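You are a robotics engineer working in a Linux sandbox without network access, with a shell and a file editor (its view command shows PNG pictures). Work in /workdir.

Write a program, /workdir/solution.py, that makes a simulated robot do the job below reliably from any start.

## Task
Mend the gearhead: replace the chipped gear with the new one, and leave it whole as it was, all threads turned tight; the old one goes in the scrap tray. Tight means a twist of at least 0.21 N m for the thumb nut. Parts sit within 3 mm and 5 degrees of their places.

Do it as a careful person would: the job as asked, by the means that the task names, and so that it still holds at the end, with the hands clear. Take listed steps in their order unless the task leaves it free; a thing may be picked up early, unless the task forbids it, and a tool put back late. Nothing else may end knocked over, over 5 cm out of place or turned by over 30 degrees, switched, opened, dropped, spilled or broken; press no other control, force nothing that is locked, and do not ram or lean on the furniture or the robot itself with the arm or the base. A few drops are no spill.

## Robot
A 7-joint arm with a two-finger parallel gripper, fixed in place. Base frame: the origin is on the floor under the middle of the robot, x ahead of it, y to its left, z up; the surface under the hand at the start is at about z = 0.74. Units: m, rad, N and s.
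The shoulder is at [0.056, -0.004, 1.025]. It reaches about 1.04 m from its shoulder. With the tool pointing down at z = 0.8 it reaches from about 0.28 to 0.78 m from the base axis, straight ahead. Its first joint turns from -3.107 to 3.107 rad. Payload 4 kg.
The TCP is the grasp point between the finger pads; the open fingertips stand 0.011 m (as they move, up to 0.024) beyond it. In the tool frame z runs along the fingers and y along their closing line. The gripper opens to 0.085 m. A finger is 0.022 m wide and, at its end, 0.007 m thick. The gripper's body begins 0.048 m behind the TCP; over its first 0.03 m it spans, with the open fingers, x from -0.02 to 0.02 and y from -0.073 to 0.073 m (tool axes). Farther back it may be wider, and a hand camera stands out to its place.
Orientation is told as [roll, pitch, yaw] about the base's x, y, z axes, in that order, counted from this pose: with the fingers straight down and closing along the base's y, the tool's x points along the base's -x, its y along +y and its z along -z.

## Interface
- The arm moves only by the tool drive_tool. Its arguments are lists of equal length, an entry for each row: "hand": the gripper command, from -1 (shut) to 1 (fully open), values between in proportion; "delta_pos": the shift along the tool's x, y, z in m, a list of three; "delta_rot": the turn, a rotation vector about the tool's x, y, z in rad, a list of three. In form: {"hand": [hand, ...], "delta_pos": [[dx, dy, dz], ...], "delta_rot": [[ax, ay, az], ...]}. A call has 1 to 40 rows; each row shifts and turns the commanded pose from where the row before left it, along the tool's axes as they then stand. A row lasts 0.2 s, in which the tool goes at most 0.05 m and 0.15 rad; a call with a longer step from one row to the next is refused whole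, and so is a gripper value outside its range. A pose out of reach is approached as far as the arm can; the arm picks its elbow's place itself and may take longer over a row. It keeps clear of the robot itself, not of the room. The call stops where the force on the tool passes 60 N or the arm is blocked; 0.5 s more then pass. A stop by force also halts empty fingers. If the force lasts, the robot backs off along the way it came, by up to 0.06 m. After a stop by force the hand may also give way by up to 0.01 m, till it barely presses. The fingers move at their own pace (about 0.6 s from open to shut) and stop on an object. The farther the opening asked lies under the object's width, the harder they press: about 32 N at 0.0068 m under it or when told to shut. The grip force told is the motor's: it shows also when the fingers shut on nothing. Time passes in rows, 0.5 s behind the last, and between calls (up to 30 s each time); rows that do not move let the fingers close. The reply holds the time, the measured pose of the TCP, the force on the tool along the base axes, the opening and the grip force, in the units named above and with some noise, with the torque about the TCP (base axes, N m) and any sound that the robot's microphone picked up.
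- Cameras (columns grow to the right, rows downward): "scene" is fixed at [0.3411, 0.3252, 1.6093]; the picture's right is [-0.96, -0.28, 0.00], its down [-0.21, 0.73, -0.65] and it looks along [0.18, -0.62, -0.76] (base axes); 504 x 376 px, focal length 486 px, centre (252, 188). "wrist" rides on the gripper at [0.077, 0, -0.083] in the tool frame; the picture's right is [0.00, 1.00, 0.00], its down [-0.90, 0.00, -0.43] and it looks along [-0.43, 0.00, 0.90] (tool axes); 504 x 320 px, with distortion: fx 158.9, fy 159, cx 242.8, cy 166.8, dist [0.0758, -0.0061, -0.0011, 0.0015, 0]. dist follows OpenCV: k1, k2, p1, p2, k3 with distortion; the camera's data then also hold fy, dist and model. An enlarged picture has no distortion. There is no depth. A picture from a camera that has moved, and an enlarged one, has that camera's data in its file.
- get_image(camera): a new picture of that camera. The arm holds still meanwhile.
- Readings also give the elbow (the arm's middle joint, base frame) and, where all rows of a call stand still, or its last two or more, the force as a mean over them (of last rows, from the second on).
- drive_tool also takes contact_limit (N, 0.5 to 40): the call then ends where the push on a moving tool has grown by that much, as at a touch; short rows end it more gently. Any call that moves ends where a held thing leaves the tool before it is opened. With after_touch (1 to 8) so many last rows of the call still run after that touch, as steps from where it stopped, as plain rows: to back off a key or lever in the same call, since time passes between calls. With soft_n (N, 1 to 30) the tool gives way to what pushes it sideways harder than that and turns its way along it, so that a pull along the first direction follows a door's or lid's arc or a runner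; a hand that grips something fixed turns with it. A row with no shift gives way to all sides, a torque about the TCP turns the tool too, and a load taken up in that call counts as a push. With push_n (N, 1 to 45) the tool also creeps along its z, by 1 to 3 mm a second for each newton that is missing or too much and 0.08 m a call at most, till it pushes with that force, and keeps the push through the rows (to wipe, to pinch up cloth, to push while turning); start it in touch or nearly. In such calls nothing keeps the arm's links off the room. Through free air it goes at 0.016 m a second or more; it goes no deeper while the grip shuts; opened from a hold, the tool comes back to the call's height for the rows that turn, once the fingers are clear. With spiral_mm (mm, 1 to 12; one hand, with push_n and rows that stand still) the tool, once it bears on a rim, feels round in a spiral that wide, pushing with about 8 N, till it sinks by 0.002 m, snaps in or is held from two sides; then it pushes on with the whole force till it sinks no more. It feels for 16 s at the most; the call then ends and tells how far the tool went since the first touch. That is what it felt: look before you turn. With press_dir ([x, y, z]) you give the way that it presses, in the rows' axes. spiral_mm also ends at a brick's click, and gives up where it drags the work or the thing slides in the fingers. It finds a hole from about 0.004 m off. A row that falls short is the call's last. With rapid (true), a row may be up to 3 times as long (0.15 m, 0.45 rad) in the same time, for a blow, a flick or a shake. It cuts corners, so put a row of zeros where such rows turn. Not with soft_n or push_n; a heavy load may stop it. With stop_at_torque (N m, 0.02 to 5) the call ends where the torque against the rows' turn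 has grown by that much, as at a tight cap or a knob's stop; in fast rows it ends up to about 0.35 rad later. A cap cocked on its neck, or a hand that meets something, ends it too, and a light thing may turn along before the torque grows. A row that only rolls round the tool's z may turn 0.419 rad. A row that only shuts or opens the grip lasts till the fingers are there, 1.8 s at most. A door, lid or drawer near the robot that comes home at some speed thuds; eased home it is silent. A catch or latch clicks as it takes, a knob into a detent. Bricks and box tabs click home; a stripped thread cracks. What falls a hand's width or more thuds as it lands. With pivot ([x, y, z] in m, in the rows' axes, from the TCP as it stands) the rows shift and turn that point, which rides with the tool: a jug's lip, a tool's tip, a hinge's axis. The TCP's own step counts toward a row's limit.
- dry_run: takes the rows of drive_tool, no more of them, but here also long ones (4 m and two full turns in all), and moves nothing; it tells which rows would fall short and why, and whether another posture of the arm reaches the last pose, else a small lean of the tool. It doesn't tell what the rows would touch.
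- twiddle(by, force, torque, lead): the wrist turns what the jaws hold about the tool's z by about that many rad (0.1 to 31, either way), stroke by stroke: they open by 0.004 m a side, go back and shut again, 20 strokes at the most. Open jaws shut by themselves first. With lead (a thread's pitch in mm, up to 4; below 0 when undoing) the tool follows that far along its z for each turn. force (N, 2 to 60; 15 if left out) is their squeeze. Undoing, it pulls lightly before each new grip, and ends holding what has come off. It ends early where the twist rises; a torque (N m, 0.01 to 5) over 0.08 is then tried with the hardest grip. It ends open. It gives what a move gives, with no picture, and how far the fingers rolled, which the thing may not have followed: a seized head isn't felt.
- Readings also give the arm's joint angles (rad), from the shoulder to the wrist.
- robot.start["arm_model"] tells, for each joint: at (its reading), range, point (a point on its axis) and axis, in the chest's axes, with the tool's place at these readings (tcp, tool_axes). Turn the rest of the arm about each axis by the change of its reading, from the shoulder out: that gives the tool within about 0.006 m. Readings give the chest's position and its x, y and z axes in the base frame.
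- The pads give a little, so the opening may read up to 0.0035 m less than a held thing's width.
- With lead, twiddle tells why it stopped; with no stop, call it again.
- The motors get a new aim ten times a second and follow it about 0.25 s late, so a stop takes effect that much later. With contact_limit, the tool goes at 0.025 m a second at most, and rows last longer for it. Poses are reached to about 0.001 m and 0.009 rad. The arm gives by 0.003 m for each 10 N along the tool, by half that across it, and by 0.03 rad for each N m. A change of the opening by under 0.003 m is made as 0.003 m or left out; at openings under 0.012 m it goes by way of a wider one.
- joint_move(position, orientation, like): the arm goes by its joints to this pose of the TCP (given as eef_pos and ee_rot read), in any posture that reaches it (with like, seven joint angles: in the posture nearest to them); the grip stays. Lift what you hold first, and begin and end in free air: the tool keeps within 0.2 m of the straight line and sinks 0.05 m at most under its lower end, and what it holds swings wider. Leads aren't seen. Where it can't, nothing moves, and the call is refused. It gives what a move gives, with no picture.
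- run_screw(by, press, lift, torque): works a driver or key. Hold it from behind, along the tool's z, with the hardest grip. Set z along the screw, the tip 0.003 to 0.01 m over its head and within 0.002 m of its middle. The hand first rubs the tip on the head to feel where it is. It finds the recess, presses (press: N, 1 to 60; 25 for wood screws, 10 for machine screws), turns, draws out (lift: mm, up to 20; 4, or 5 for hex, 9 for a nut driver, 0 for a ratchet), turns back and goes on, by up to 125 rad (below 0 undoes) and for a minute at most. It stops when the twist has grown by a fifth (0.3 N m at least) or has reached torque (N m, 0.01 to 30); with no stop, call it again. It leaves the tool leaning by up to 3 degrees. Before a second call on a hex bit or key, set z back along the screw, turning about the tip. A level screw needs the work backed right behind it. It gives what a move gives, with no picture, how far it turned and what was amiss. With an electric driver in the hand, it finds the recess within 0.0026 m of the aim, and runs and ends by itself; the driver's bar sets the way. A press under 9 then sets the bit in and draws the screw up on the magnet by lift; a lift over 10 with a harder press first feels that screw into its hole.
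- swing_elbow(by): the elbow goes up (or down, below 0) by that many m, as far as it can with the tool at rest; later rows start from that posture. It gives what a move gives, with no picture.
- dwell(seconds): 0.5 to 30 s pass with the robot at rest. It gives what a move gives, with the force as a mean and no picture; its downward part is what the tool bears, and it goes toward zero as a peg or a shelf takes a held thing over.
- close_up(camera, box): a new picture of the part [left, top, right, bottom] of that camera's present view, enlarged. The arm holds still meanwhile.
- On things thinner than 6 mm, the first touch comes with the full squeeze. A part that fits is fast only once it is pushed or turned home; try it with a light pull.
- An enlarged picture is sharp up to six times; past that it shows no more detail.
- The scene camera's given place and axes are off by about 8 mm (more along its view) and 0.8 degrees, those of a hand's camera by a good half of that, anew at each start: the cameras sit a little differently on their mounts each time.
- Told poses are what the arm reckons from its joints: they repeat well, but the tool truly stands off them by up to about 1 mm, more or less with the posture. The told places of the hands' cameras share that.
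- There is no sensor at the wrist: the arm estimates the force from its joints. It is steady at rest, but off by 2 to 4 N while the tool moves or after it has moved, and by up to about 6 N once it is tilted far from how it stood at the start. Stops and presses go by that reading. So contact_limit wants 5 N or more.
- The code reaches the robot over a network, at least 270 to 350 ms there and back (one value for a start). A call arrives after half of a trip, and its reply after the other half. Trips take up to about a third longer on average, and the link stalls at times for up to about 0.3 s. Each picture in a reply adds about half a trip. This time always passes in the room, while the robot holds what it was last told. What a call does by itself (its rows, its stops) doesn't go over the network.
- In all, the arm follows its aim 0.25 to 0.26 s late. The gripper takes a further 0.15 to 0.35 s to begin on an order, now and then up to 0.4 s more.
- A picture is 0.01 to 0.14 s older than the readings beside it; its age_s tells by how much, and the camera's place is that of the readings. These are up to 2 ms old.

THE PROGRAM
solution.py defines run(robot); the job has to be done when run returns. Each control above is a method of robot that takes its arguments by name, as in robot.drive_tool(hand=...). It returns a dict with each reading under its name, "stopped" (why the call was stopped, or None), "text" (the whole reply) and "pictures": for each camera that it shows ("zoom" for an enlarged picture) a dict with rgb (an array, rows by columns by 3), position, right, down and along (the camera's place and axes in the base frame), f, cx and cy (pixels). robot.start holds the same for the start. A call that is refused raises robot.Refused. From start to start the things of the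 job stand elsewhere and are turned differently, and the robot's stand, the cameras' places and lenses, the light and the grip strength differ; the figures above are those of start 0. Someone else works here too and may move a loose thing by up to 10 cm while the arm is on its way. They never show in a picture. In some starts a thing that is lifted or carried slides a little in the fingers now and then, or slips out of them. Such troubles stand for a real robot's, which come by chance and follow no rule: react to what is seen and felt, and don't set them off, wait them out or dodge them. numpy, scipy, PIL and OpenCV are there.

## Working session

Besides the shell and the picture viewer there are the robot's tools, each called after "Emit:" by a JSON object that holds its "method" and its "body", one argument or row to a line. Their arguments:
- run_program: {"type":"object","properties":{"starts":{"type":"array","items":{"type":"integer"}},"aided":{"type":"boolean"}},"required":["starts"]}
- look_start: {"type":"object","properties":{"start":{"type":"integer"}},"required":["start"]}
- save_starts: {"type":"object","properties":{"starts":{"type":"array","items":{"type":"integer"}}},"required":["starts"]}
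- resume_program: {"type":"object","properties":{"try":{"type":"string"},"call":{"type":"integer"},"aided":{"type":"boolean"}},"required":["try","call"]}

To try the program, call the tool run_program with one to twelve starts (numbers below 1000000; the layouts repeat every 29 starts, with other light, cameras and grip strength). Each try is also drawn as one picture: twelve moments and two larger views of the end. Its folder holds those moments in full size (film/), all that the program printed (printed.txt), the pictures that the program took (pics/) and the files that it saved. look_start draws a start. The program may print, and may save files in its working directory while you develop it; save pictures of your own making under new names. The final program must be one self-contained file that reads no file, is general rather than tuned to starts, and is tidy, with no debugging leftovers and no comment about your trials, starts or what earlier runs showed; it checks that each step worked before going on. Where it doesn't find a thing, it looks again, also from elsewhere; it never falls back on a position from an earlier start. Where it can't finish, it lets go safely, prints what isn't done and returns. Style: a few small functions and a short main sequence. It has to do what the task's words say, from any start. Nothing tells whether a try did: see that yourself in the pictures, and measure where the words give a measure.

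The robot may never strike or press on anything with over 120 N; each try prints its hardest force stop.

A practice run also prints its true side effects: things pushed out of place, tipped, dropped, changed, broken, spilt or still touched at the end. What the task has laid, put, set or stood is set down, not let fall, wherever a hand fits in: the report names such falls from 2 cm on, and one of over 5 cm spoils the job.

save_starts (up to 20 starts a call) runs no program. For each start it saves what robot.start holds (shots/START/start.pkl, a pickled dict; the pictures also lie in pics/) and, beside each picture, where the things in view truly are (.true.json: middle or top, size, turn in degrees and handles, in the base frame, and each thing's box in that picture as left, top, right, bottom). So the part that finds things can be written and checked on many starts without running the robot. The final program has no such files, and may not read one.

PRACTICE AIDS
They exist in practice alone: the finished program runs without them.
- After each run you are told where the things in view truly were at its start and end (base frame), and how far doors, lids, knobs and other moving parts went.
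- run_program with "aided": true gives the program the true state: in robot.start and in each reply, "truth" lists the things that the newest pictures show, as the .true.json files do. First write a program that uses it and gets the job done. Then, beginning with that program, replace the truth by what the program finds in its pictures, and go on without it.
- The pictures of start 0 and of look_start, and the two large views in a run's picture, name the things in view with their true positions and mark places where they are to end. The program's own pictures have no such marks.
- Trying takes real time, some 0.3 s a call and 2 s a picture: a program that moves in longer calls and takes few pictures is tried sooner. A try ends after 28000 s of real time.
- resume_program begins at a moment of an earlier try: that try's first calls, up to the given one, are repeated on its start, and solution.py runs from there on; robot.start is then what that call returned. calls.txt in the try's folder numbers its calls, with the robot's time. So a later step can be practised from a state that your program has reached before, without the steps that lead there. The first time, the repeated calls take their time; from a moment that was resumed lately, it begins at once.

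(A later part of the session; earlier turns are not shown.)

```bash
cd /workdir && cat build.sh && wc -l src/*.py && cat src/a_vision.py
```

```text
#!/bin/bash
# build.sh [extra files]
cd /workdir
cat src/a_vision.py src/b_arm.py src/c_bench.py src/d_job.py "$@" > solution.py
python3 -c "import ast;ast.parse(open('solution.py').read())" && wc -l solution.py
  515 src/a_vision.py
  146 src/b_arm.py
  284 src/c_bench.py
  390 src/d_job.py
   65 src/x_drop.py
   15 src/x_nuts.py
    6 src/x_stage1.py
   35 src/x_stats.py
  183 src/z_dev.py
 1639 total
"""Mend the gearhead: take it apart, swap the chipped gear for the new one, and build it up again.

Everything is found with the wrist camera, by fitting the edges of a model of each part to
enlarged pictures. Poses are 4 x 4 matrices in the base frame. A part's origin is the middle of
its foot; the gearhead's is on the table, with x along it towards the dressing wheel.
"""
from contextlib import suppress
from dataclasses import dataclass
from functools import lru_cache
from itertools import product

import cv2
import numpy as np
from numpy.linalg import inv, norm
from scipy.ndimage import maximum_filter1d
from scipy.spatial import ConvexHull
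from scipy.spatial.transform import Rotation

PI = np.pi


# ---------------------------------------------------------------- poses

def pose(position=(0, 0, 0), turn=(0, 0, 0)):
    result = np.eye(4)
    result[:3, :3], result[:3, 3] = Rotation.from_rotvec(turn).as_matrix(), position
    return result


def shift(x=0.0, y=0.0, z=0.0):
    return pose((x, y, z))


def spin(angle):
    return pose(turn=(0, 0, angle))


def apply(frame, points):
    return points @ np.swapaxes(frame[..., :3, :3], -1, -2) + frame[..., None, :3, 3]


def turn_of(frame):
    return Rotation.from_matrix(frame[:3, :3]).as_rotvec()


def nudged(frame, change):
    """The frame shifted by change[:3] and turned about its origin by change[3:] (base axes)."""
    return pose(frame[:3, 3] + change[:3], change[3:]) @ pose(turn=turn_of(frame))


def wrap(angle, period=2 * PI):
    return (angle + period / 2) % period - period / 2


def heading(frame):
    return np.arctan2(frame[1, 0], frame[0, 0])


def tilt(frame):
    return np.arccos(np.clip(frame[2, 2], -1, 1))


def at_height(frame, z):
    """The frame moved up or down to this height."""
    return shift(z=z - frame[2, 3]) @ frame


def apart(a, b):
    return norm(a[:2, 3] - b[:2, 3])


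# ---------------------------------------------------------------- shapes

def circle(radius, x=0.0):
    angles = np.linspace(0, 2 * PI, 24, endpoint=False)
    return np.c_[x + radius * np.cos(angles), radius * np.sin(angles)]


def slab(length, width, corner):
    x, y = length / 2, width / 2
    half = np.array([(x, corner - y), (x, y - corner), (x - corner, y), (corner - x, y)])
    return np.vstack([half, -half])


def cog(teeth):
    """The outline of a gear of module 2.5 mm, with a tooth on its x axis."""
    pitch = teeth * 0.00125
    flank = np.array([(pitch - 0.0031, 0.0022), (pitch - 0.0005, 0.002), (pitch + 0.0023, 0.0008)])
    tooth = np.vstack([flank * (1, -1), flank[::-1]])
    return np.vstack([tooth @ spin(2 * PI * k / teeth)[:2, :2].T for k in range(teeth)])


def prism(outline, bottom, top):
    return np.array([(x, y, z) for z in (bottom, top) for x, y in outline])


def planes(corners):
    return np.unique(ConvexHull(corners).equations.round(6), axis=0)


def hidden(eye, points, solids):
    """Which points lie in or behind one of the convex solids, as seen from the eye."""
    result = np.zeros(len(points), bool)
    for solid in solids:
        start = solid[:, :3] @ eye + solid[:, 3] + 0.0002
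        slope = (points - eye) @ solid[:, :3].T + 1e-12
        enter = np.where(slope < 0, -start / slope, 0).max(1)
        leave = np.where(slope > 0, -start / slope, 1).min(1)
        result |= enter < leave
    return result


def along(outline, z, shown=(-1, 1)):
    """Rows of edges that run round an outline at this height."""
    rows = []
    for a, b in zip(outline, np.roll(outline, -1, 0)):
        count = int(np.ceil(norm(b - a) / 0.005))
        way = (b - a) / norm(b - a)
        rows += [(*(a + (b - a) * (k + 0.5) / count), z, *way, 0, *shown) for k in range(count)]
    return rows


def inside(outline, holes):
    """Some points well within an outline and clear of its holes."""
    def depth(rim, point):
        return cv2.pointPolygonTest((rim * 1000).astype("f4"), tuple(point * 1000), True)

    tries = np.random.default_rng(0).uniform(outline.min(0), outline.max(0), (200, 2))
    return [p for p in tries if depth(outline, p) > 1.8 and all(depth(hole, p) < -1.8 for hole in holes)][:24]


class Shape:
    """Upright prisms, each given as (outline, bottom, top, colour, holes on top, holes below).

    The first is its body. It looks the same when turned by its period; 0 means that it is round.
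    Rows of edges hold a point, the edge's direction, and from where it shows, as a range within -1
    (straight below) to 1 (above). Rows of spots hold a point on a face, its normal and its colour.
    """

    def __init__(self, period, *prisms):
        self.period, self.prisms = period, prisms
        self.blocks, self.solids, edges, spots = [], [], [], []
        for outline, bottom, top, colour, *openings in prisms:
            toothed = len(outline) > 24
            core = circle(norm(outline, axis=1).min()) if toothed else outline
            self.blocks.append(prism(outline, bottom, top))
            self.solids.append(planes(prism(core, bottom, top)))
            for z, side, holes in ((bottom, -1, openings[-1]), (top, 1, openings[0])):
                edges += along(outline, z, sorted((side, -side / (1 + toothed))))
                edges += [row for hole in holes for row in along(hole, z, sorted((side, 0.15 * side)))]
                spots += [(*point, z, 0, 0, side, colour) for point in inside(core, holes)]
            spots += [(x, y, z, dy, -dx, 0, colour) for x, y, z, dx, dy, *_ in along(core, (bottom + top) / 2)]
        self.edges, self.spots = np.array(edges), np.array(spots)
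        self.points = np.vstack([self.edges[:, :3], self.spots[:, :3], np.zeros(3)])
        self.radius, self.middle = norm(self.edges[:, :2], axis=1).max(), self.blocks[0].mean(0)
        self.long = self.radius > 0.05

    def edges_from(self, eye):
        """The edges that show from this point, the outlines of walls included; none lies on another."""
        above = (eye - self.middle)[2] / norm(eye - self.middle)
        rows = [self.edges[(self.edges[:, 6] <= above) & (above <= self.edges[:, 7])]]
        for outline, bottom, top, *_ in self.prisms if abs(above) < 0.7 else ():
            rays = (outline - eye[:2]) @ (1, 1j)
            ends = outline[np.angle(rays / rays.mean()).argsort()[[0, -1]]]
            rows += [(*end, z, 0, 0, 1, -1, 1) for end in ends for z in np.arange(bottom + 0.0007, top, 0.001)]
        rows = np.vstack(rows)
        rows = rows[~hidden(eye, rows[:, :3], self.solids)]
        rays = rows[:, :3] - eye
        cells = rays * norm(self.middle - eye) / norm(rays, axis=1, keepdims=True) // 0.001
        return rows[np.sort(np.unique(cells @ (1, 1e4, 1e8), return_index=True)[1])]

    def spots_from(self, eye):
        """The spots on faces that are turned to this point."""
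        rays = eye - self.spots[:, :3]
        rows = self.spots[(rays * self.spots[:, 3:6]).sum(1) > 0.6 * norm(rays, axis=1)]
        return rows[~hidden(eye, rows[:, :3], self.solids)]

    def turns(self, step, span=np.inf):
        """Turns about z that move the rim step by step, by up to span either way."""
        count = int(np.ceil(min(self.period / 2 * self.radius, span) / step - 0.5))
        return [spin(k * step / self.radius) for k in range(-count, count + 1)]

    def tumbles(self):
        """The ways in which it may lie after a fall, as poses with its middle at the origin."""
        rolls = np.arange(-10 * self.long, 11) * PI / 10
        rolls = rolls[np.abs(rolls) < 1.6] if len(self.prisms) == 1 else rolls
        if self.long:
            turns = list(product(rolls, np.linspace(-0.45, 0.45, 7), np.arange(0, PI, 0.1)))
        else:
            turns = [(roll, 0, yaw) for roll in rolls for yaw in np.arange(0, 2 * PI, 0.3 / (np.sin(roll) + 0.04))]
        return [pose(turn=turn) @ shift(*-self.middle) for turn in Rotation.from_euler("xyz", turns).as_rotvec()]

    def centre(self, place):
        return apply(place, self.middle[None])[0]

    def resting(self, place):
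        """It as it is turned in this place, with its middle over the origin and nothing below that."""
        return shift(*-self.centre(place)[:2], -apply(place, self.points)[:, 2].min()) @ place

    def either_way(self, place):
        """The place and, if the shape is long, the same with its ends swapped."""
        return [place, place @ spin(PI)][:1 + self.long]

    def placed(self, x, z):
        """The prisms of this shape, moved to become part of a larger one."""
        return [(outline + (x, 0), bottom + z, top + z, colour, [hole + (x, 0) for hole in holes])
                for outline, bottom, top, colour, holes, *_ in self.prisms]


PALE, DARK, RED, GOLD, BROWN = range(5)
STUD_X, SHAFT_X, WHEEL_X = 0.076, -0.007, 0.0355
GEAR_Z, COVER_Z, SPACER_Z, PLATE_Z, NUT_Z = 0.022, 0.034, 0.044, 0.062, 0.071
SHAFT_TOP, STUD_TOP, TRAY_FLOOR = 0.058, 0.083, 0.004
BORE = [circle(0.0043)]
STUD_HOLES = [circle(0.0047, STUD_X), circle(0.0047, -STUD_X)]

NUT = Shape(0, (circle(0.0148), 0.005, 0.016, DARK, BORE), (circle(0.0088), 0, 0.005, DARK, [circle(0.005)]))
SPACER = Shape(0, (circle(0.009), 0, 0.012, PALE, BORE))
NEW_GEAR, OLD_GEAR = [
    Shape(PI / 8, (cog(16), 0, 0.010, colour, BORE), (circle(0.011), 0.010, 0.022, colour, BORE))
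    for colour in (GOLD, BROWN)]
PLATE = Shape(2 * PI, (slab(0.176, 0.042, 0.010), 0, 0.009, GOLD,
                       STUD_HOLES + [circle(0.011, SHAFT_X), circle(0.0138, WHEEL_X)]))
COVER = Shape(2 * PI, (slab(0.176, 0.062, 0.008), 0, 0.028, RED, STUD_HOLES + [circle(0.011, WHEEL_X)],
                       STUD_HOLES + [slab(0.126, 0.054, 0.007)]),
              (circle(0.010, SHAFT_X), 0.028, 0.047, RED, []))
TRAY = Shape(PI, (slab(0.130, 0.100, 0.004), 0, 0.035, GOLD, []),
             (slab(0.1225, 0.0925, 0.003), TRAY_FLOOR, 0.035, GOLD, []))
HOUSING = Shape(PI, (slab(0.225, 0.090, 0.001), 0, 0.010, PALE, []),
                (slab(0.176, 0.062, 0.008), 0.010, COVER_Z, RED, []))
PINS = Shape(2 * PI, *[(circle(radius, x), GEAR_Z, top, PALE, []) for radius, x, top in (
    (0.004, STUD_X, STUD_TOP), (0.004, -STUD_X, STUD_TOP),
    (0.004, SHAFT_X, SHAFT_TOP), (0.011, WHEEL_X, SHAFT_TOP))])
GEARHEAD = Shape(2 * PI, *HOUSING.prisms, *COVER.placed(0, COVER_Z), *PLATE.placed(0, PLATE_Z),
                 *NUT.placed(STUD_X, NUT_Z), *NUT.placed(-STUD_X, NUT_Z))


def fingertip(opening):
    """How far the fingertips stand beyond the TCP; they swing on links 57 mm long."""
    return np.sqrt(0.05715 ** 2 - (opening / 2 - 0.0054) ** 2) - 0.0327


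@lru_cache(None)
def hand_blocks(millimetres):
    """The corners of convex blocks that hold the fingers and the palm (tool frame)."""
    y, z = millimetres / 2000, fingertip(millimetres / 1000)
    profiles = [(0.0115, [(y, z), (y + 0.008, z), (y, z - 0.04), (y + 0.016, z - 0.04)]),
                (0.015, [(y + 0.008, z - 0.02), (y + 0.012, z - 0.02), (y + 0.003, z - 0.05),
                         (y + 0.034, z - 0.05)]),
                (0.02, [(y + 0.002, z - 0.04), (y + 0.03, z - 0.045), (0.073, -0.07), (0.008, -0.08)]),
                (0.02, [(0, -0.048), (0.04, -0.048), (0, -0.08), (0.04, -0.08)])]
    return np.array([[(front * x, side * y, z) for y, z in profile for front in (1, -1)]
                     for x, profile in profiles for side in (1, -1)])


@lru_cache(None)
def hand_points(millimetres):
    """Points all over the hand, its camera and the wrist (tool frame)."""
    camera = prism(slab(0.05, 0.095, 0.005) + (0.075, 0), -0.11, -0.072)
    wrist = prism(slab(0.09, 0.09, 0.025), -0.3, -0.085)
    return np.vstack([(block * share + block[:, None] * (1 - share)).reshape(-1, 3)
                      for block in (*hand_blocks(millimetres), camera, wrist) for share in (0.25, 0.5)])


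# ---------------------------------------------------------------- seeing

def camera_pose(picture):
    axes = np.c_[picture["right"], picture["down"], picture["along"]]
    return pose(picture["position"], Rotation.from_matrix(axes).as_rotvec())


class View:
    """An undistorted wrist picture, with the poses of the camera and of the tool that bore it."""

    def __init__(self, picture, told_mount, mount, opening):
        self.tool = camera_pose(picture) @ inv(told_mount)
        self.camera = self.tool @ mount
        self.f, self.centre = picture["f"], np.array([picture["cx"], picture["cy"]]) - 0.5
        self.rgb = cv2.GaussianBlur(picture["rgb"].astype("f4"), (0, 0), 0.8)
        self.size = np.array(self.rgb.shape[1::-1])
        self.hand, self.open = [], np.ones(self.rgb.shape[:2], "f4")
        for block in apply(self.tool, hand_blocks(round(opening * 1000))):
            self.hand.append(planes(block))
            cv2.fillConvexPoly(self.open, cv2.convexHull(self.pixels(block).astype("i4")), 0)
        self.open[[0, -1]] = self.open[:, [0, -1]] = 0
        tone = np.sqrt(self.rgb + 8) * 20
        dx, dy = cv2.Sobel(tone, -1, 1, 0) / 8, cv2.Sobel(tone, -1, 0, 1) / 8
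        self.slopes = np.dstack([(dx * dx).mean(2), (dx * dy).mean(2), (dy * dy).mean(2)])
        self.faint = max(1.0, 2.5 * np.median(np.sqrt(self.slopes[..., 0] + self.slopes[..., 2])))

    def pixels(self, points, camera=None):
        local = apply(inv(self.camera if camera is None else camera), points)
        return local[..., :2] / np.maximum(local[..., 2:], 0.01) * self.f + self.centre

    def grain(self, points):
        """Metres per pixel at these points."""
        return np.maximum((points - self.camera[:3, 3]) @ self.camera[:3, 2], 0.01) / self.f

    def shows(self, points):
        pixels = self.pixels(points)
        framed = ((pixels > 2) & (pixels < self.size - 3)).all(1)
        return framed & ~hidden(self.camera[:3, 3], points, self.hand)

    def eye(self, place):
        """Where the camera is, in the axes of a place."""
        return (inv(place) @ self.camera)[:3, 3]

    def colours(self):
        """For each pixel, how well it suits each of the five colours (0 to 1)."""
        r, g, b = np.moveaxis(self.rgb, 2, 0) + 10
        bright = np.maximum(r, b) / np.percentile(np.maximum(r, b), 80)
        yellow, glare = (g - b) / r, ramp(g, 195, 225) * ramp(g / np.median(g), 1.05, 1.25)
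        red, plain = ramp((r - g) / r, 0.35, 0.5), ramp((r - b) / r, 0.4, 0.25)
        warm = ramp(yellow, 0.04, 0.15) * (1 - red)
        gold = warm * np.maximum(ramp(yellow, 0.22, 0.28), ramp(bright, 0.6, 0.8))
        brown = warm * ramp(yellow, 0.36, 0.28) * ramp(bright, 0.95, 0.75)
        return np.dstack([plain * ramp(bright, 0.25, 0.45), plain * ramp(bright, 0.8, 0.6), red,
                          np.maximum(gold, 0.8 * glare), brown])


def ramp(values, none, full):
    return np.clip((values - none) / (full - none), 0, 1)


def contrast(slopes, normals):
    """The strength of edges with these normals, less that of edges square to them."""
    x, y = normals[..., 0], normals[..., 1]
    across = np.maximum(slopes[..., 0] * x * x + 2 * slopes[..., 1] * x * y + slopes[..., 2] * y * y, 0)
    along = np.maximum(slopes[..., 0] + slopes[..., 2] - across, 0)
    return np.sqrt(across) - np.sqrt(along)


def sample(image, pixels):
    return cv2.remap(image, pixels.astype("f4"), None, cv2.INTER_LINEAR)


def area(points):
    return cv2.contourArea(cv2.convexHull(points.astype("f4")))


def thinned(rows, count):
    return rows[np.linspace(0, len(rows) - 1, min(count, len(rows))).astype(int)]


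class Matcher:
    """Rates rough places of a shape by its edges and colours, each allowed to be a step off."""

    def __init__(self, view, step, about):
        self.view, self.step = view, step
        spread = np.ones((2 * int(round(0.5 * step / view.grain(about))) + 1,) * 2, np.uint8)
        normals = [np.array([-np.sin(a), np.cos(a)]) for a in np.arange(12) * PI / 12]
        strong = [contrast(view.slopes, normal) / view.faint for normal in normals]
        self.edges = np.dstack([cv2.dilate(ramp(s, 0.5, 3.5), spread) for s in strong])
        self.colours = view.colours()

    def read(self, maps, pixels, layer):
        """The mean of the maps at each row of pixels, leaving out those behind the hand."""
        x, y = np.moveaxis(np.clip(pixels.round().astype(int), 0, self.view.size - 1), -1, 0)
        seen = self.view.open[y, x]
        return (maps[y, x, layer] * seen).sum(1) / np.maximum(seen.sum(1), 0.4 * seen.shape[1] + 0.1)

    def rate(self, shape, place, offsets):
        """A score from 0 to 1 for the shape at this place, moved by each of the offsets.

        A narrow outline fits many things, so it counts for less.
        """
        view, scores, likely = self.view, np.zeros(len(offsets)), np.arange(len(offsets))
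        spots = shape.spots_from(view.eye(place))
        for rows, least in ((thinned(spots, 5), 0.25), (thinned(spots, 40), 0.4)):
            pixels = view.pixels(apply(place, rows[:, :3]) + offsets[likely, None])
            colour = self.read(self.colours, pixels, rows[:, 6].astype(int))
            likely, colour = likely[colour > least], colour[colour > least]
        if not len(likely):
            return scores
        edges = thinned(shape.edges_from(view.eye(place)), 120)
        points = apply(place, edges[:, :3]) + offsets[likely, None]
        pixels = view.pixels(points)
        way = view.pixels(points + 0.001 * edges[:, 3:6] @ place[:3, :3].T) - pixels
        layer = (np.arctan2(way[..., 1], way[..., 0]) * 12 / PI).round().astype(int) % 12
        scores[likely] = colour * self.read(self.edges, pixels, layer)
        seen = view.pixels(apply(place, shape.blocks[0])) * view.grain(place[:3, 3])
        return scores * min(area(seen) / area(shape.blocks[0][:, :2]), 1) ** 0.4


def grid(span, step, depth=0.0):
    across = np.arange(-round(span / step), round(span / step) + 1) * step
    levels = np.linspace(-depth, depth, 2 * round(depth / step / 2) + 1) if depth else [0]
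    return np.stack(np.meshgrid(across, across, levels), -1).reshape(-1, 3)


def search(view, shape, places, offsets, step, count, possible=lambda place: True, askew=PI):
    """The best matches among the places, each moved by the offsets, that lie apart or that much askew."""
    matcher = Matcher(view, step, places[0][:3, 3])
    scores = np.array([matcher.rate(shape, place, offsets) for place in places])
    found = []
    for k, n in zip(*np.unravel_index(np.argsort(-scores, axis=None)[:3000], scores.shape)):
        if len(found) == count or scores[k, n] < 0.15:
            break
        place = shift(*offsets[n]) @ places[k]
        differs = (norm((shape.centre(place) - shape.centre(other))[:2]) > 0.6 * shape.radius
                   or tilt(inv(other) @ place) > askew for other in found)
        if all(differs) and possible(place):
            found.append(place)
    return found


class Trace:
    """The picture's edges that lie within reach of a shape's edges, and how far off they are."""

    def __init__(self, view, shape, place, reach):
        edges = shape.edges_from(view.eye(place))
        self.whole = len(edges)
        edges = edges[view.shows(apply(place, edges[:, :3]))]
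        if len(edges) < 12:
            edges = shape.edges[:1]
        points = apply(place, edges[:, :3])
        self.view, self.points, self.grain = view, edges[:, :3], view.grain(points)
        pixels = view.pixels(points)
        way = view.pixels(points + 0.0001 * edges[:, 3:6] @ place[:3, :3].T) - pixels
        self.normals = way[:, ::-1] * (1, -1) / (norm(way, axis=1)[:, None] + 1e-9)
        steps = np.linspace(-1, 1, 41)
        offsets = np.maximum(reach / self.grain, 2.0)[:, None] * steps
        probes = pixels[:, None] + self.normals[:, None] * offsets[..., None]
        profile = contrast(sample(view.slopes, probes), self.normals[:, None]) / view.faint
        peaks = (profile > 1) & (profile >= np.roll(profile, 1, 1)) & (profile >= np.roll(profile, -1, 1))
        peaks[:, [0, -1]] = False
        nearest = (peaks * np.abs(profile) ** 0.3 * np.exp(-steps ** 2)).argmax(1)
        self.found, self.targets = peaks.any(1), probes[np.arange(len(nearest)), nearest]

    def misfit(self, place, camera=None):
        pixels = self.view.pixels(apply(place, self.points), camera)
        return ((pixels - self.targets) * self.normals).sum(1) * self.grain * self.found

    def agrees(self, place):
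        return self.found & (np.abs(self.misfit(place)) < np.maximum(0.0005, self.grain))


def solve(misfit, give, noise):
    """The small change that best removes the misfit; give tells how freely each number moves."""
    change, stiffness = np.zeros(len(give)), 1 / np.square(give)
    for _ in range(3):
        errors = misfit(change)
        slopes = np.stack([misfit(change + 1e-5 * e) - errors for e in np.eye(len(give))]) / 1e-5
        weighted = slopes / (noise ** 2 + errors ** 2)
        change -= np.linalg.solve(weighted @ slopes.T + np.diag(stiffness),
                                  weighted @ errors + stiffness * change)
    return change


FREE = (0.003, 0.003, 0.002, 0.03, 0.03, 0.05)
LEVEL = (0.003, 0.003, 1e-7, 1e-7, 1e-7, 0.05)


def refine(view, shape, place, give, reaches=(0.003, 0.002, 0.0012, 0.0008)):
    """Snap a shape onto the picture's edges. Gives the share of them that agree, and the pose."""
    for reach in reaches:
        trace = Trace(view, shape, place, reach)
        place = nudged(place, solve(lambda c: trace.misfit(nudged(place, c)), give, reach / 4))
    return trace.agrees(place).sum() / max(len(trace.points), 0.4 * trace.whole, 12), place


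def fit(view, shape, guesses, span, depth, give=FREE):
    """The best fit of a shape within span and depth of the guesses, as (agreement, pose)."""
    step = max(0.0025 if shape.long else 0.0015, span / 10)
    places = [guess @ turn for guess in guesses for turn in shape.turns(step, span)]
    matches = search(view, shape, places, grid(span, step, depth), step, 2)
    return best(refine(view, shape, place, give) for place in matches + guesses[:1])


def fit_tumbled(view, shape, guess, span, possible):
    """The best fit of a shape that lies any way up, with its middle within span of the guess's."""
    step = 0.005 if shape.long else 0.002
    places = [shift(*shape.centre(guess)) @ tumble for tumble in shape.tumbles()]
    matches = search(view, shape, places, grid(span, step, 0.6 * span), step, 12, possible, 0.4)
    reaches = (step, step, 0.003, 0.002, 0.002, 0.0012, 0.0008)
    fits = [refine(view, shape, place, np.multiply(FREE, 3), reaches)
            for match in matches + [guess] for place in shape.either_way(match)]
    return max(fits, key=lambda fit: (fit[0] * possible(fit[1]) - 0.4) * len(shape.edges_from(view.eye(fit[1]))))


def best(fits):
    return max(fits, key=lambda result: result[0])


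def calibrate(views, frame, mount):
    """The gearhead's pose and the camera's true place on the hand, from views all round."""
    def traces(places, reach):
        return [Trace(view, GEARHEAD, place, reach) for view, place in zip(views, places)]

    def misfit(change):
        moved, camera = nudged(frame, change[:6]), mount @ pose(change[6:9], change[9:])
        return np.concatenate([trace.misfit(moved, trace.view.tool @ camera) for trace in found])

    found = traces([fit(view, GEARHEAD, [frame], 0.02, 0.012)[1] for view in views], 0.001)
    for noise in (0.01, 0.001, 0.0003, 0.0002, 0.0002):
        change = solve(misfit, LEVEL + (0.005,) * 6, noise)
        frame, mount = nudged(frame, change[:6]), mount @ pose(change[6:9], change[9:])
        for view in views:
            view.camera = view.tool @ mount
        if noise < 0.0005:
            found = traces([frame] * len(views), 0.0012)
    return np.concatenate([trace.agrees(frame) for trace in found]).mean(), frame, mount


def bare_table(view, ground, known):
    """Which points of a grid show plain table: the largest stretch near its middle, and those known."""
    pixels = view.pixels(ground)
    edges = np.sqrt(view.slopes[..., 0] + view.slopes[..., 2]) > 1.5 * view.faint
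    plain = sample(cv2.erode(view.open * ~edges, np.ones((3, 3))), pixels) > 0.99
    x, y = np.indices(plain.shape) - len(plain) // 2
    core = cv2.erode(plain.astype(np.uint8), np.ones((11, 11)))
    labels = cv2.connectedComponents(core)[1]
    near = labels[(core > 0) & (np.hypot(x, y) < len(plain) / 7)]
    table = np.isin(labels, [np.bincount(near, minlength=1).argmax(), *np.unique(labels[known])])
    return cv2.dilate(table * core, np.ones((11, 11))) > 0
```

```bash
cd /workdir && cat src/b_arm.py src/c_bench.py
```

```text
# ---------------------------------------------------------------- moving

class Trouble(Exception):
    """A step did not go as it should."""


class Lost(Exception):
    """A thing is nowhere to be seen."""


DOWN = pose(turn=(0, PI, 0))
WIDEST, WRIST, REACH, ROLL = 0.085, 0.31, 0.725, 2.7


def hanging(position, yaw):
    """The tool's pose when it points straight down."""
    return pose(position, (0, 0, yaw)) @ DOWN


def lean_and_yaw(tool):
    axis = np.cross((0, 0, -1), tool[:3, 2])
    lean = axis / max(norm(axis), 1e-9) * tilt(tool @ DOWN)
    return lean, heading(pose(turn=-lean) @ tool @ DOWN)


class Arm:
    """The robot, driven by poses. Its aim is the pose that it was last told to take."""

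    def __init__(self, robot):
        self.robot, self.reading, self.opening, self.slipped = robot, robot.start, WIDEST, False
        self.lens, self.aim = robot.start["pictures"]["wrist"], self.tool
        self.told_mount = self.mount = inv(self.tool) @ camera_pose(self.lens)
        self.shoulder = np.add(robot.start["chest position"], robot.start["arm_model"]["point"][1])

    @property
    def tool(self):
        turn = Rotation.from_euler("xyz", self.reading["ee_rot"]).as_rotvec()
        return pose(self.reading["eef_pos"], turn) @ DOWN

    def wrist(self, tool):
        return tool[:3, 3] - WRIST * tool[:3, 2] - self.shoulder

    def reaches(self, tool):
        return norm(self.wrist(tool)) < REACH and norm(self.wrist(tool)[:2]) > 0.22

    def last_joint(self, tool):
        """About what the last joint would read at this pose."""
        def roll(at):
            return lean_and_yaw(at)[1] - np.arctan2(*self.wrist(at)[1::-1])

        return wrap(self.reading["joint angles"][6] + roll(tool) - roll(self.tool))

    def wound(self, tool, low, high):
        """The pose, rolled as little as it takes to bring the last joint between these angles."""
        joint = self.last_joint(tool)
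        return tool @ spin(joint - np.clip(joint, low, high))

    def leaned(self, tool, pivot, spare=0.0):
        """The pose leaned outward about the pivot till it is in reach, with height to spare."""
        axis = np.cross(pivot - self.shoulder, (0, 0, 1))
        for angle in np.arange(0, 0.9, 0.03):
            result = pose(pivot, axis / norm(axis) * angle) @ shift(*-pivot) @ tool
            if norm(self.wrist(shift(z=spare) @ result)) < REACH:
                break
        return result

    def line(self, start, end, step):
        """Poses from start to end, turning the way that keeps the last joint in its range."""
        (lean, yaw), (end_lean, end_yaw) = lean_and_yaw(start), lean_and_yaw(end)
        roll, way = self.last_joint(end) - self.last_joint(start), end[:3, 3] - start[:3, 3]
        turn = roll + wrap(end_yaw - yaw - roll)
        count = int(max(norm(way) / step, np.hypot(turn, norm(end_lean - lean)) / 0.13)) + 1
        return [pose(start[:3, 3] + way * t, lean + (end_lean - lean) * t) @ spin(yaw + turn * t) @ DOWN
                for t in np.arange(1, count + 1) / count]

    def rows(self, poses):
        steps = [inv(a) @ b for a, b in zip([self.aim] + poses, poses)]
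        return {"hand": [self.opening / WIDEST * 2 - 1] * len(steps),
                "delta_pos": [step[:3, 3].tolist() for step in steps],
                "delta_rot": [turn_of(step).round(7).tolist() for step in steps]}

    def manages(self, tool):
        """Whether the joints allow the way to this pose, and down to it from a little above."""
        way = self.line(self.aim, shift(z=0.06) @ tool, 0.1)[::-3][::-1] + [tool]
        return "fall short" not in self.robot.dry_run(**self.rows(way))["text"]

    def drive(self, poses, **options):
        """Go through the poses, a row for each. Tells whether a limit in the options was met."""
        for first in range(0, len(poses), 40):
            batch = poses[first:first + 40]
            self.reading = self.robot.drive_tool(**self.rows(batch), **options)
            why, self.aim = self.reading["stopped"], batch[-1]
            astray = norm(self.tool[:3, 3] - self.aim[:3, 3]) > 0.012
            if why or astray or "push_n" in options:
                self.aim = self.tool
            if why and "left the tool" in why:
                self.slipped = True
                raise Trouble("it slipped out of the fingers")
            if why and options:
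                return True
            if why or astray and "push_n" not in options:
                raise Trouble(why or "the arm fell short of its aim")
        return False

    def follow(self, poses, step=0.045, **options):
        """Go straight from pose to pose. The aim is then drawn a little toward the reading."""
        rows = [row for a, b in zip([self.aim] + poses, poses) for row in self.line(a, b, step)]
        touched = self.drive(rows, **options)
        error = inv(self.aim) @ self.tool
        self.aim = self.aim @ pose(error[:3, 3] / 4, turn_of(error) / 4)
        return touched

    def lift(self, height, step=0.045, **options):
        return self.follow([shift(z=height) @ self.aim], step, **options)

    def roll(self, angle, **options):
        """Turn about the tool's z; a positive angle tightens a thread."""
        count = int(abs(angle) / 0.3) + 1
        return self.drive([self.aim @ spin(angle * (k + 1) / count) for k in range(count)], **options)

    def grip(self, opening):
        self.opening = opening
        self.drive([self.aim])
        return self.reading["opening"]

    def look(self, points=None):
        """An enlarged picture that frames the points, or else all that the camera sees."""
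        lens = self.lens
        size = np.array(lens["rgb"].shape[1::-1])
        middle, half = size / 2, size / 2
        if points is not None:
            local = apply(inv(self.tool @ self.mount), points)
            slopes = np.clip(local[:, :2] / np.maximum(local[:, 2:], 0.02), -2, 2)
            bulge = 1 + lens["dist"][0] * np.square(slopes).sum(1, keepdims=True)
            pixels = np.clip(slopes * bulge * lens["f"] + (lens["cx"], lens["cy"]), 0, size)
            half = size / 2 * max(*np.ptp(pixels, axis=0) / size, 1 / 6)
            middle = np.clip((pixels.min(0) + pixels.max(0)) / 2, half, size - half)
        box = np.r_[middle - half, middle + half].round().astype(int).tolist()
        picture = self.robot.close_up(camera="wrist", box=box)["pictures"]["zoom"]
        return View(picture, self.told_mount, self.mount, self.reading["opening"])

    def look_at(self, shape, place, span):
        corners = prism(slab(2 * span, 2 * span, 0), 0, 0)
        return self.look((apply(place, shape.points[::5])[:, None] + corners).reshape(-1, 3))


# ---------------------------------------------------------------- knowing the bench

TABLE_Z, HIGH = 0.74, 0.32
LEAFLET_X, LEAFLET_Y, LEAFLET_SLOPE, LEAFLET_TOP = 0.38, 0.07, 1.4, 0.27
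EXIT_X, EXIT_Y, CELL, ASKEW = 0.135, 0.085, 0.003, 0.5
AXIS = np.arange(-250, 251) * CELL
GROUND = np.stack([*np.meshgrid(AXIS, AXIS), np.zeros((len(AXIS),) * 2)], -1)


@dataclass(eq=False)
class Thing:
    name: str
    shape: Shape
    sure: float                 # the share of its edges that must agree with a picture
    width: float = 0.0          # where the pads take it
    tips: float = 0.0           # the height of the fingertips over its foot
    place: np.ndarray = None    # where it was last
    seat: np.ndarray = None     # its place in the gearhead
    fell: bool = False          # whether it may lie any way up

    @property
    def opening(self):
        return min(self.width + 0.02, WIDEST)

    def on_pins(self, place):
        """Whether it would be upright in its seat or over it, in this place."""
        return (self.seat is not None and apart(place, self.seat) < 0.008 and tilt(place) < ASKEW
                and place[2, 3] > self.seat[2, 3] - 0.006)

    def seated(self, above=0.003):
        """Whether it is square on its pins, and no higher than that over its seat."""
        offset = inv(self.seat) @ self.place
        square = not self.shape.long or abs(heading(offset)) < 0.05
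        return square and tilt(offset) < 0.15 and norm(offset[:2, 3]) < 0.003 and offset[2, 3] < above


@dataclass
class Grip:
    tool: np.ndarray
    opening: float
    cost: float = 0.0


def gearhead_guesses(arm):
    """Rough poses of the gearhead, as seen from here and then from all round."""
    height = TABLE_Z + HIGH
    tools = [at_height(arm.aim, max(height, arm.aim[2, 3]))]
    tools += [spin(a) @ hanging((0.5, 0, height), PI / 2) for a in (-0.8, 0, 0.8, -1.6, 1.6)]
    for tool in tools:
        arm.follow([tool])
        view = arm.look()
        middle = shift(*tool[:2, 3], TABLE_Z)
        places = [middle @ turn for turn in GEARHEAD.turns(0.01)]
        yield from search(view, GEARHEAD, places, grid(0.5, 0.01), 0.01, 2)


def viewpoint(arm, place, yaw):
    """A pose high over a place on the table, or as near to that as is easy to reach."""
    way = place[:2, 3] - arm.shoulder[:2]
    spot = arm.shoulder[:2] + way * np.clip(norm(way), 0.33, 0.6) / norm(way)
    return arm.wound(hanging((*spot, TABLE_Z + HIGH), yaw), -ROLL, ROLL)


def find_gearhead(arm):
    for guess in gearhead_guesses(arm):
        arm.follow([viewpoint(arm, guess, np.arctan2(guess[1, 3], guess[0, 3]) + PI / 2)])
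        view = arm.look_at(GEARHEAD, guess, 0.035)
        agreement, frame = fit(view, GEARHEAD, [guess, guess @ spin(PI)], 0.03, 0.012)
        if agreement > 0.6:
            return pose((*frame[:2, 3], TABLE_Z), (0, 0, heading(frame)))
    raise Trouble("the gearhead was not found")


def measure_gearhead(arm, frame):
    """Look at the gearhead from all round and touch it, which also calibrates the camera."""
    views = []
    for x, z, yaw in ((-0.09, 0.17, 0), (0.07, 0.16, 0), (0, 0.15, -0.8), (0, 0.15, PI / 2), (0, 0.15, PI)):
        tool = frame @ hanging((x, -0.01, z), PI + yaw)
        arm.follow([arm.leaned(tool, tool[:3, 3])])
        views.append(arm.look_at(GEARHEAD, frame, 0.005))
    agreement, frame, mount = calibrate(views, frame, arm.mount)
    if agreement < 0.5:
        raise Trouble("the gearhead could not be measured")
    touch = frame @ hanging((-0.04, 0, NUT_Z + fingertip(0)), PI)
    arm.opening = 0
    arm.follow([shift(z=0.05) @ touch, shift(z=0.012) @ touch])
    touched = arm.lift(-0.024, 0.0015, contact_limit=7)
    error = arm.tool[2, 3] - touch[2, 3] if touched else 0
    arm.mount = shift(z=-error) @ mount
    arm.lift(0.05)
    return shift(z=error) @ frame


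class Bench:
    """Where things are, in and around the gearhead, and how to get about among them."""

    def __init__(self, arm, things):
        self.arm, self.things = arm, things
        self.frame = measure_gearhead(arm, find_gearhead(arm))
        self.table, self.yaw = self.frame[2, 3], heading(self.frame) + PI
        self.held, self.in_hand, self.failed = None, None, []
        self.bare = self.clear = np.zeros(GROUND.shape[:2], bool)

    def local(self, place):
        return (inv(self.frame) @ place)[:3, 3]

    def on_gearhead(self, place):
        return (np.abs(self.local(place)[:2]) < (0.11, 0.045)).all()

    def way_off(self, place, side):
        """The nearest point beside the gearhead (its axes): past its end, or else on this side."""
        x, y, _ = self.local(place)
        return np.array([np.copysign(EXIT_X, x), y, 0] if abs(x) > 0.06 else [x, np.copysign(EXIT_Y, side), 0])

    def cells(self, points):
        local = apply(inv(self.frame), points)[..., :2]
        return np.clip(((local - AXIS[0]) / CELL).round().astype("i4"), 0, len(AXIS) - 1)

    def relief(self, margin, without=None, wary=True):
        """A map of how high things stand, each grown by the margin.

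        Only a wary map has the gearhead's pins and the tray. It takes for the leaflet whatever is
        behind the gearhead and neither plain table nor a known thing.
        """
        leaflet = np.clip((GROUND[..., 1] - LEAFLET_Y) * LEAFLET_SLOPE, 0, LEAFLET_TOP)
        heights = self.table + leaflet * (wary & ~self.clear)
        known = [(thing.shape, thing.place) for thing in self.things
                 if thing.place is not None and thing not in (without, self.held) and (wary or thing.width)]
        known += [(HOUSING, self.frame)] + wary * [(PINS, self.frame)]
        blocks = [apply(place, block) for shape, place in known for block in shape.blocks]
        for block in sorted(blocks, key=lambda corners: corners[:, 2].max()):
            cv2.fillConvexPoly(heights, cv2.convexHull(self.cells(block)), block[:, 2].max())
        return cv2.dilate(heights, np.ones((2 * round(margin / CELL) + 1,) * 2, np.uint8))

    def overlap(self, relief, points):
        """How far the points would have to rise to be clear."""
        x, y = self.cells(points).T
        return (relief[y, x] - points[:, 2]).max()

    def easiest(self, grips, without=None):
        """The grip that is clear, in reach, nearest the usual one, and unlike those that have failed."""
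        close, wide = self.relief(0, without), self.relief(0.003, without)

        def cost(grip):
            points = apply(grip.tool, hand_points(round(grip.opening * 1000)))
            lean, yaw = lean_and_yaw(grip.tool)
            awkward = not self.arm.reaches(grip.tool) or abs(self.arm.last_joint(grip.tool)) > ROLL
            failures = sum(apart(grip.tool, tool) < 0.015 and abs(grip.tool[:3, 1] @ tool[:3, 1]) > 0.95
                           for tool in self.failed)
            return (500 * max(self.overlap(close, points), 0) + 200 * max(self.overlap(wide, points), 0)
                    + 30 * awkward + 5 * failures + 3 * norm(lean) + 0.3 * abs(wrap(yaw - self.yaw)) + grip.cost)

        ranked = sorted(grips, key=cost)[:15]
        return next((grip for grip in ranked if self.arm.manages(grip.tool)), ranked[0])

    def travel(self, *targets):
        """Go through the targets, keeping the hand and its load as far above them as it takes."""
        arm, held = self.arm, self.held
        points = hand_points(round(arm.reading["opening"] * 1000))
        step, margin, least = (0.02, 0.012 + 0.02 * held.fell, 0.026) if held else (0.045, 0.022, 0.058)
        load = apply(self.in_hand, held.shape.points) if held else hand_points(round(arm.opening * 1000))
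        points = np.vstack([points, load])
        relief = np.maximum(self.relief(0.012) + margin, self.table + least)
        way = [arm.aim] + [at for a, b in zip((arm.aim,) + targets, targets) for at in arm.line(a, b, 0.019)]
        clear = np.array([at[2, 3] + self.overlap(relief, apply(at, points)) for at in way])
        heights = np.maximum(maximum_filter1d(clear, 3), [at[2, 3] for at in way])
        heights = np.minimum(np.maximum.accumulate(heights), np.maximum.accumulate(heights[::-1])[::-1])
        rise = heights[0] - arm.aim[2, 3]
        if rise > 0.003 and arm.lift(rise, 0.01, **({"contact_limit": 20} if held else {})):
            raise Trouble("it caught on something as it was lifted")
        way = [at_height(at, z) for at, z in zip(way, heights)]
        way = [arm.leaned(at, at[:3, 3]) for at in way]
        arm.follow(way[1:] if held else way[2:-1:2] + way[-1:], step)

    def survey(self):
        """Map the plain table round the gearhead."""
        self.travel(viewpoint(self.arm, self.frame @ shift(-0.1, -0.06), self.yaw + PI / 2))
        self.bare = bare_table(self.arm.look(), apply(self.frame, GROUND), self.bare)
        self.clear = self.bare | (np.abs(GROUND[..., 0]) > LEAFLET_X)

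    def free_spots(self, part):
        """Places on the plain table with room for a part and the fingers, the best first.

        A good place is near, in front and out of the other parts' way; the way to it leads over nothing.
        A part that lies askew is put crosswise, which leaves the hand free to lean.
        """
        def grown(mask, length, width):
            return cv2.dilate(mask.astype(np.uint8), np.ones((int(width / CELL), int(length / CELL)))) > 0

        size = np.ptp(part.shape.points, axis=0)
        taken = self.relief(0) > self.table + 0.001
        room = (max(size[0] + 0.044, 0.08), part.opening + 0.04)
        cramped = grown(taken | ~self.bare, *room[::-1 if part.fell else 1])
        spots = GROUND[::5, ::5][~cramped[::5, ::5]]
        reach = norm((apply(self.frame, spots) - self.arm.shoulder)[:, :2], axis=1)
        spots = spots[(reach > 0.28) & (reach < 0.66)]
        exits = np.where(spots[:, 1:2] > 0, self.way_off(part.seat, 1), self.way_off(part.seat, -1))
        ways = np.linspace(exits, spots, 30)
        x, y = self.cells(apply(self.frame, ways)).T
        over = grown(taken, size[0] + 0.015, size[1] + 0.015)[y, x].mean(1)
        in_way = (np.abs(spots) < size / 2 + (0.11, 0.125, 0)).all(1) | (spots[:, 1] > 0.03)
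        cost = norm(spots - exits, axis=1) * (1 + 6 * over) + 0.5 * in_way
        return [self.frame @ pose(spot, (0, 0, PI / 2 * part.fell)) for spot in spots[cost.argsort()]]

    def could_lie(self, thing):
        """A test of whether a pose of a thing keeps out of the table and the other solid things."""
        relief = cv2.erode(self.relief(0, thing, wary=False), np.ones((3, 3)))
        points = thing.shape.points if thing.width else thing.shape.blocks[0]
        return lambda place: thing.on_pins(place) or self.overlap(relief, apply(place, points)) < 0.018

    def observe(self, thing, guess, span=0.012):
        """A thing's pose near a guess, in an enlarged picture from here, or None."""
        shape, possible = thing.shape, self.could_lie(thing)
        view = self.arm.look_at(shape, guess, span + 0.008 * thing.fell)
        if thing.fell:
            agreement, place = fit_tumbled(view, shape, guess, span + 0.004, possible)
        else:
            agreement, place = best(fit(view, shape, [way], span, span * 0.6) for way in shape.either_way(guess))
        level = thing.seat[2, 3] if thing.on_pins(place) else self.table
        if place[2, 3] < level + 0.0035 and tilt(place) < 0.1:
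            flat = pose((*place[:2, 3], level), (0, 0, heading(place)))
            level_agreement, place = fit(view, shape, [flat], 0.005, 0, LEVEL)
            agreement = (agreement + level_agreement) / 2
        twin = any(other is not thing and other.shape is shape and other.place is not None
                   and apart(other.place, place) < 0.01 for other in self.things)
        return place if agreement > thing.sure and possible(place) and not twin else None

    def inspect(self, thing, guess):
        """Go close to where a thing should be, and note its place if it is there."""
        thing.place, self.arm.opening = guess, WIDEST
        self.clear = self.clear | (norm(GROUND - self.local(guess), axis=-1) < thing.shape.radius + 0.02)
        yaw = lean_and_yaw(self.grip_on(thing).tool)[1] if thing.width and not thing.fell else self.yaw
        top = apply(guess, thing.shape.points)[:, 2].max()
        tool = hanging((*thing.shape.centre(guess)[:2], top + 0.055 + 0.3 * thing.shape.radius), yaw)
        self.travel(self.arm.wound(self.arm.leaned(tool, guess[:3, 3], 0.03), -ROLL, ROLL))
        thing.place = self.observe(thing, guess)
        if thing.place is not None:
            thing.fell = tilt(thing.place) > ASKEW
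        return thing.place is not None

    def locate(self, thing):
        """Find a thing: where it was, or else by searching the table from two sides, nearby first."""
        areas = [self.frame @ shift(x, y) for y in (-0.1, 0.1, 0.3) for x in (0.2, 0, 0.4, -0.2, -0.4)]
        looks = []
        if thing.place is not None:
            last = shift(*thing.place[:2, 3], self.table)
            if self.inspect(thing, thing.place):
                return
            areas.sort(key=lambda area: apart(area, last))
            looks = [(turn, last) for turn in (0, PI / 2, PI)]
        for turn, area in looks + list(product((0, PI / 2), areas)):
            thing.fell |= turn > 0 and thing.width > 0
            self.travel(viewpoint(self.arm, area, self.yaw + turn))
            places = [self.observe(thing, guess, 0.016) for guess in self.guesses(thing, area)]
            if any(self.inspect(thing, place) for place in places if place is not None):
                return
        raise Lost(f"the {thing.name} was not found")

    def guesses(self, thing, area):
        """Where a thing may be in this area, on the table or on what stands there."""
        shape, step = thing.shape, 0.007 if thing.shape.long else 0.003
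        view = self.arm.look(apply(area, prism(slab(0.3, 0.3, 0), 0, 0.05)))
        offsets = grid(0.13, step)
        if thing.fell:
            x, y = self.cells(offsets + area[:3, 3]).T
            under = self.relief(0.012, thing, wary=False)[y, x] - self.table
            offsets = np.vstack([offsets[under > z - 0.02] + (0, 0, z) for z in np.arange(0, 0.09, 0.0155)])
        places = map(shape.resting, shape.tumbles()) if thing.fell else shape.turns(step)
        count = 6 if thing.fell and not shape.long else 3
        return search(view, shape, [area @ place for place in places], offsets, step, count, self.could_lie(thing))

    def grip_on(self, part):
        """The best grip for taking a part, square on, that lies about upright."""
        grips, tips = [], part.place @ shift(z=part.tips)
        for yaw in np.arange(0, 2 * PI, PI if part.shape.long else PI / 12):
            tool = self.arm.leaned(tips @ hanging((0, 0, fingertip(part.width)), yaw), tips[:3, 3], 0.05)
            askew = inv(part.place) @ tool @ DOWN
            tool, cost = shift(z=0.011 * np.sin(tilt(askew))) @ tool, 30 * (abs(askew[2, 1]) > 0.05)
            grips += [Grip(tool, part.opening, cost)]
            grips += [Grip(tool @ shift(x, 0, -0.003), part.width + 0.008, cost + 1 + 50 * abs(x))
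                      for x in (0, 0.006, -0.006)]
        return self.easiest(grips, part)
```

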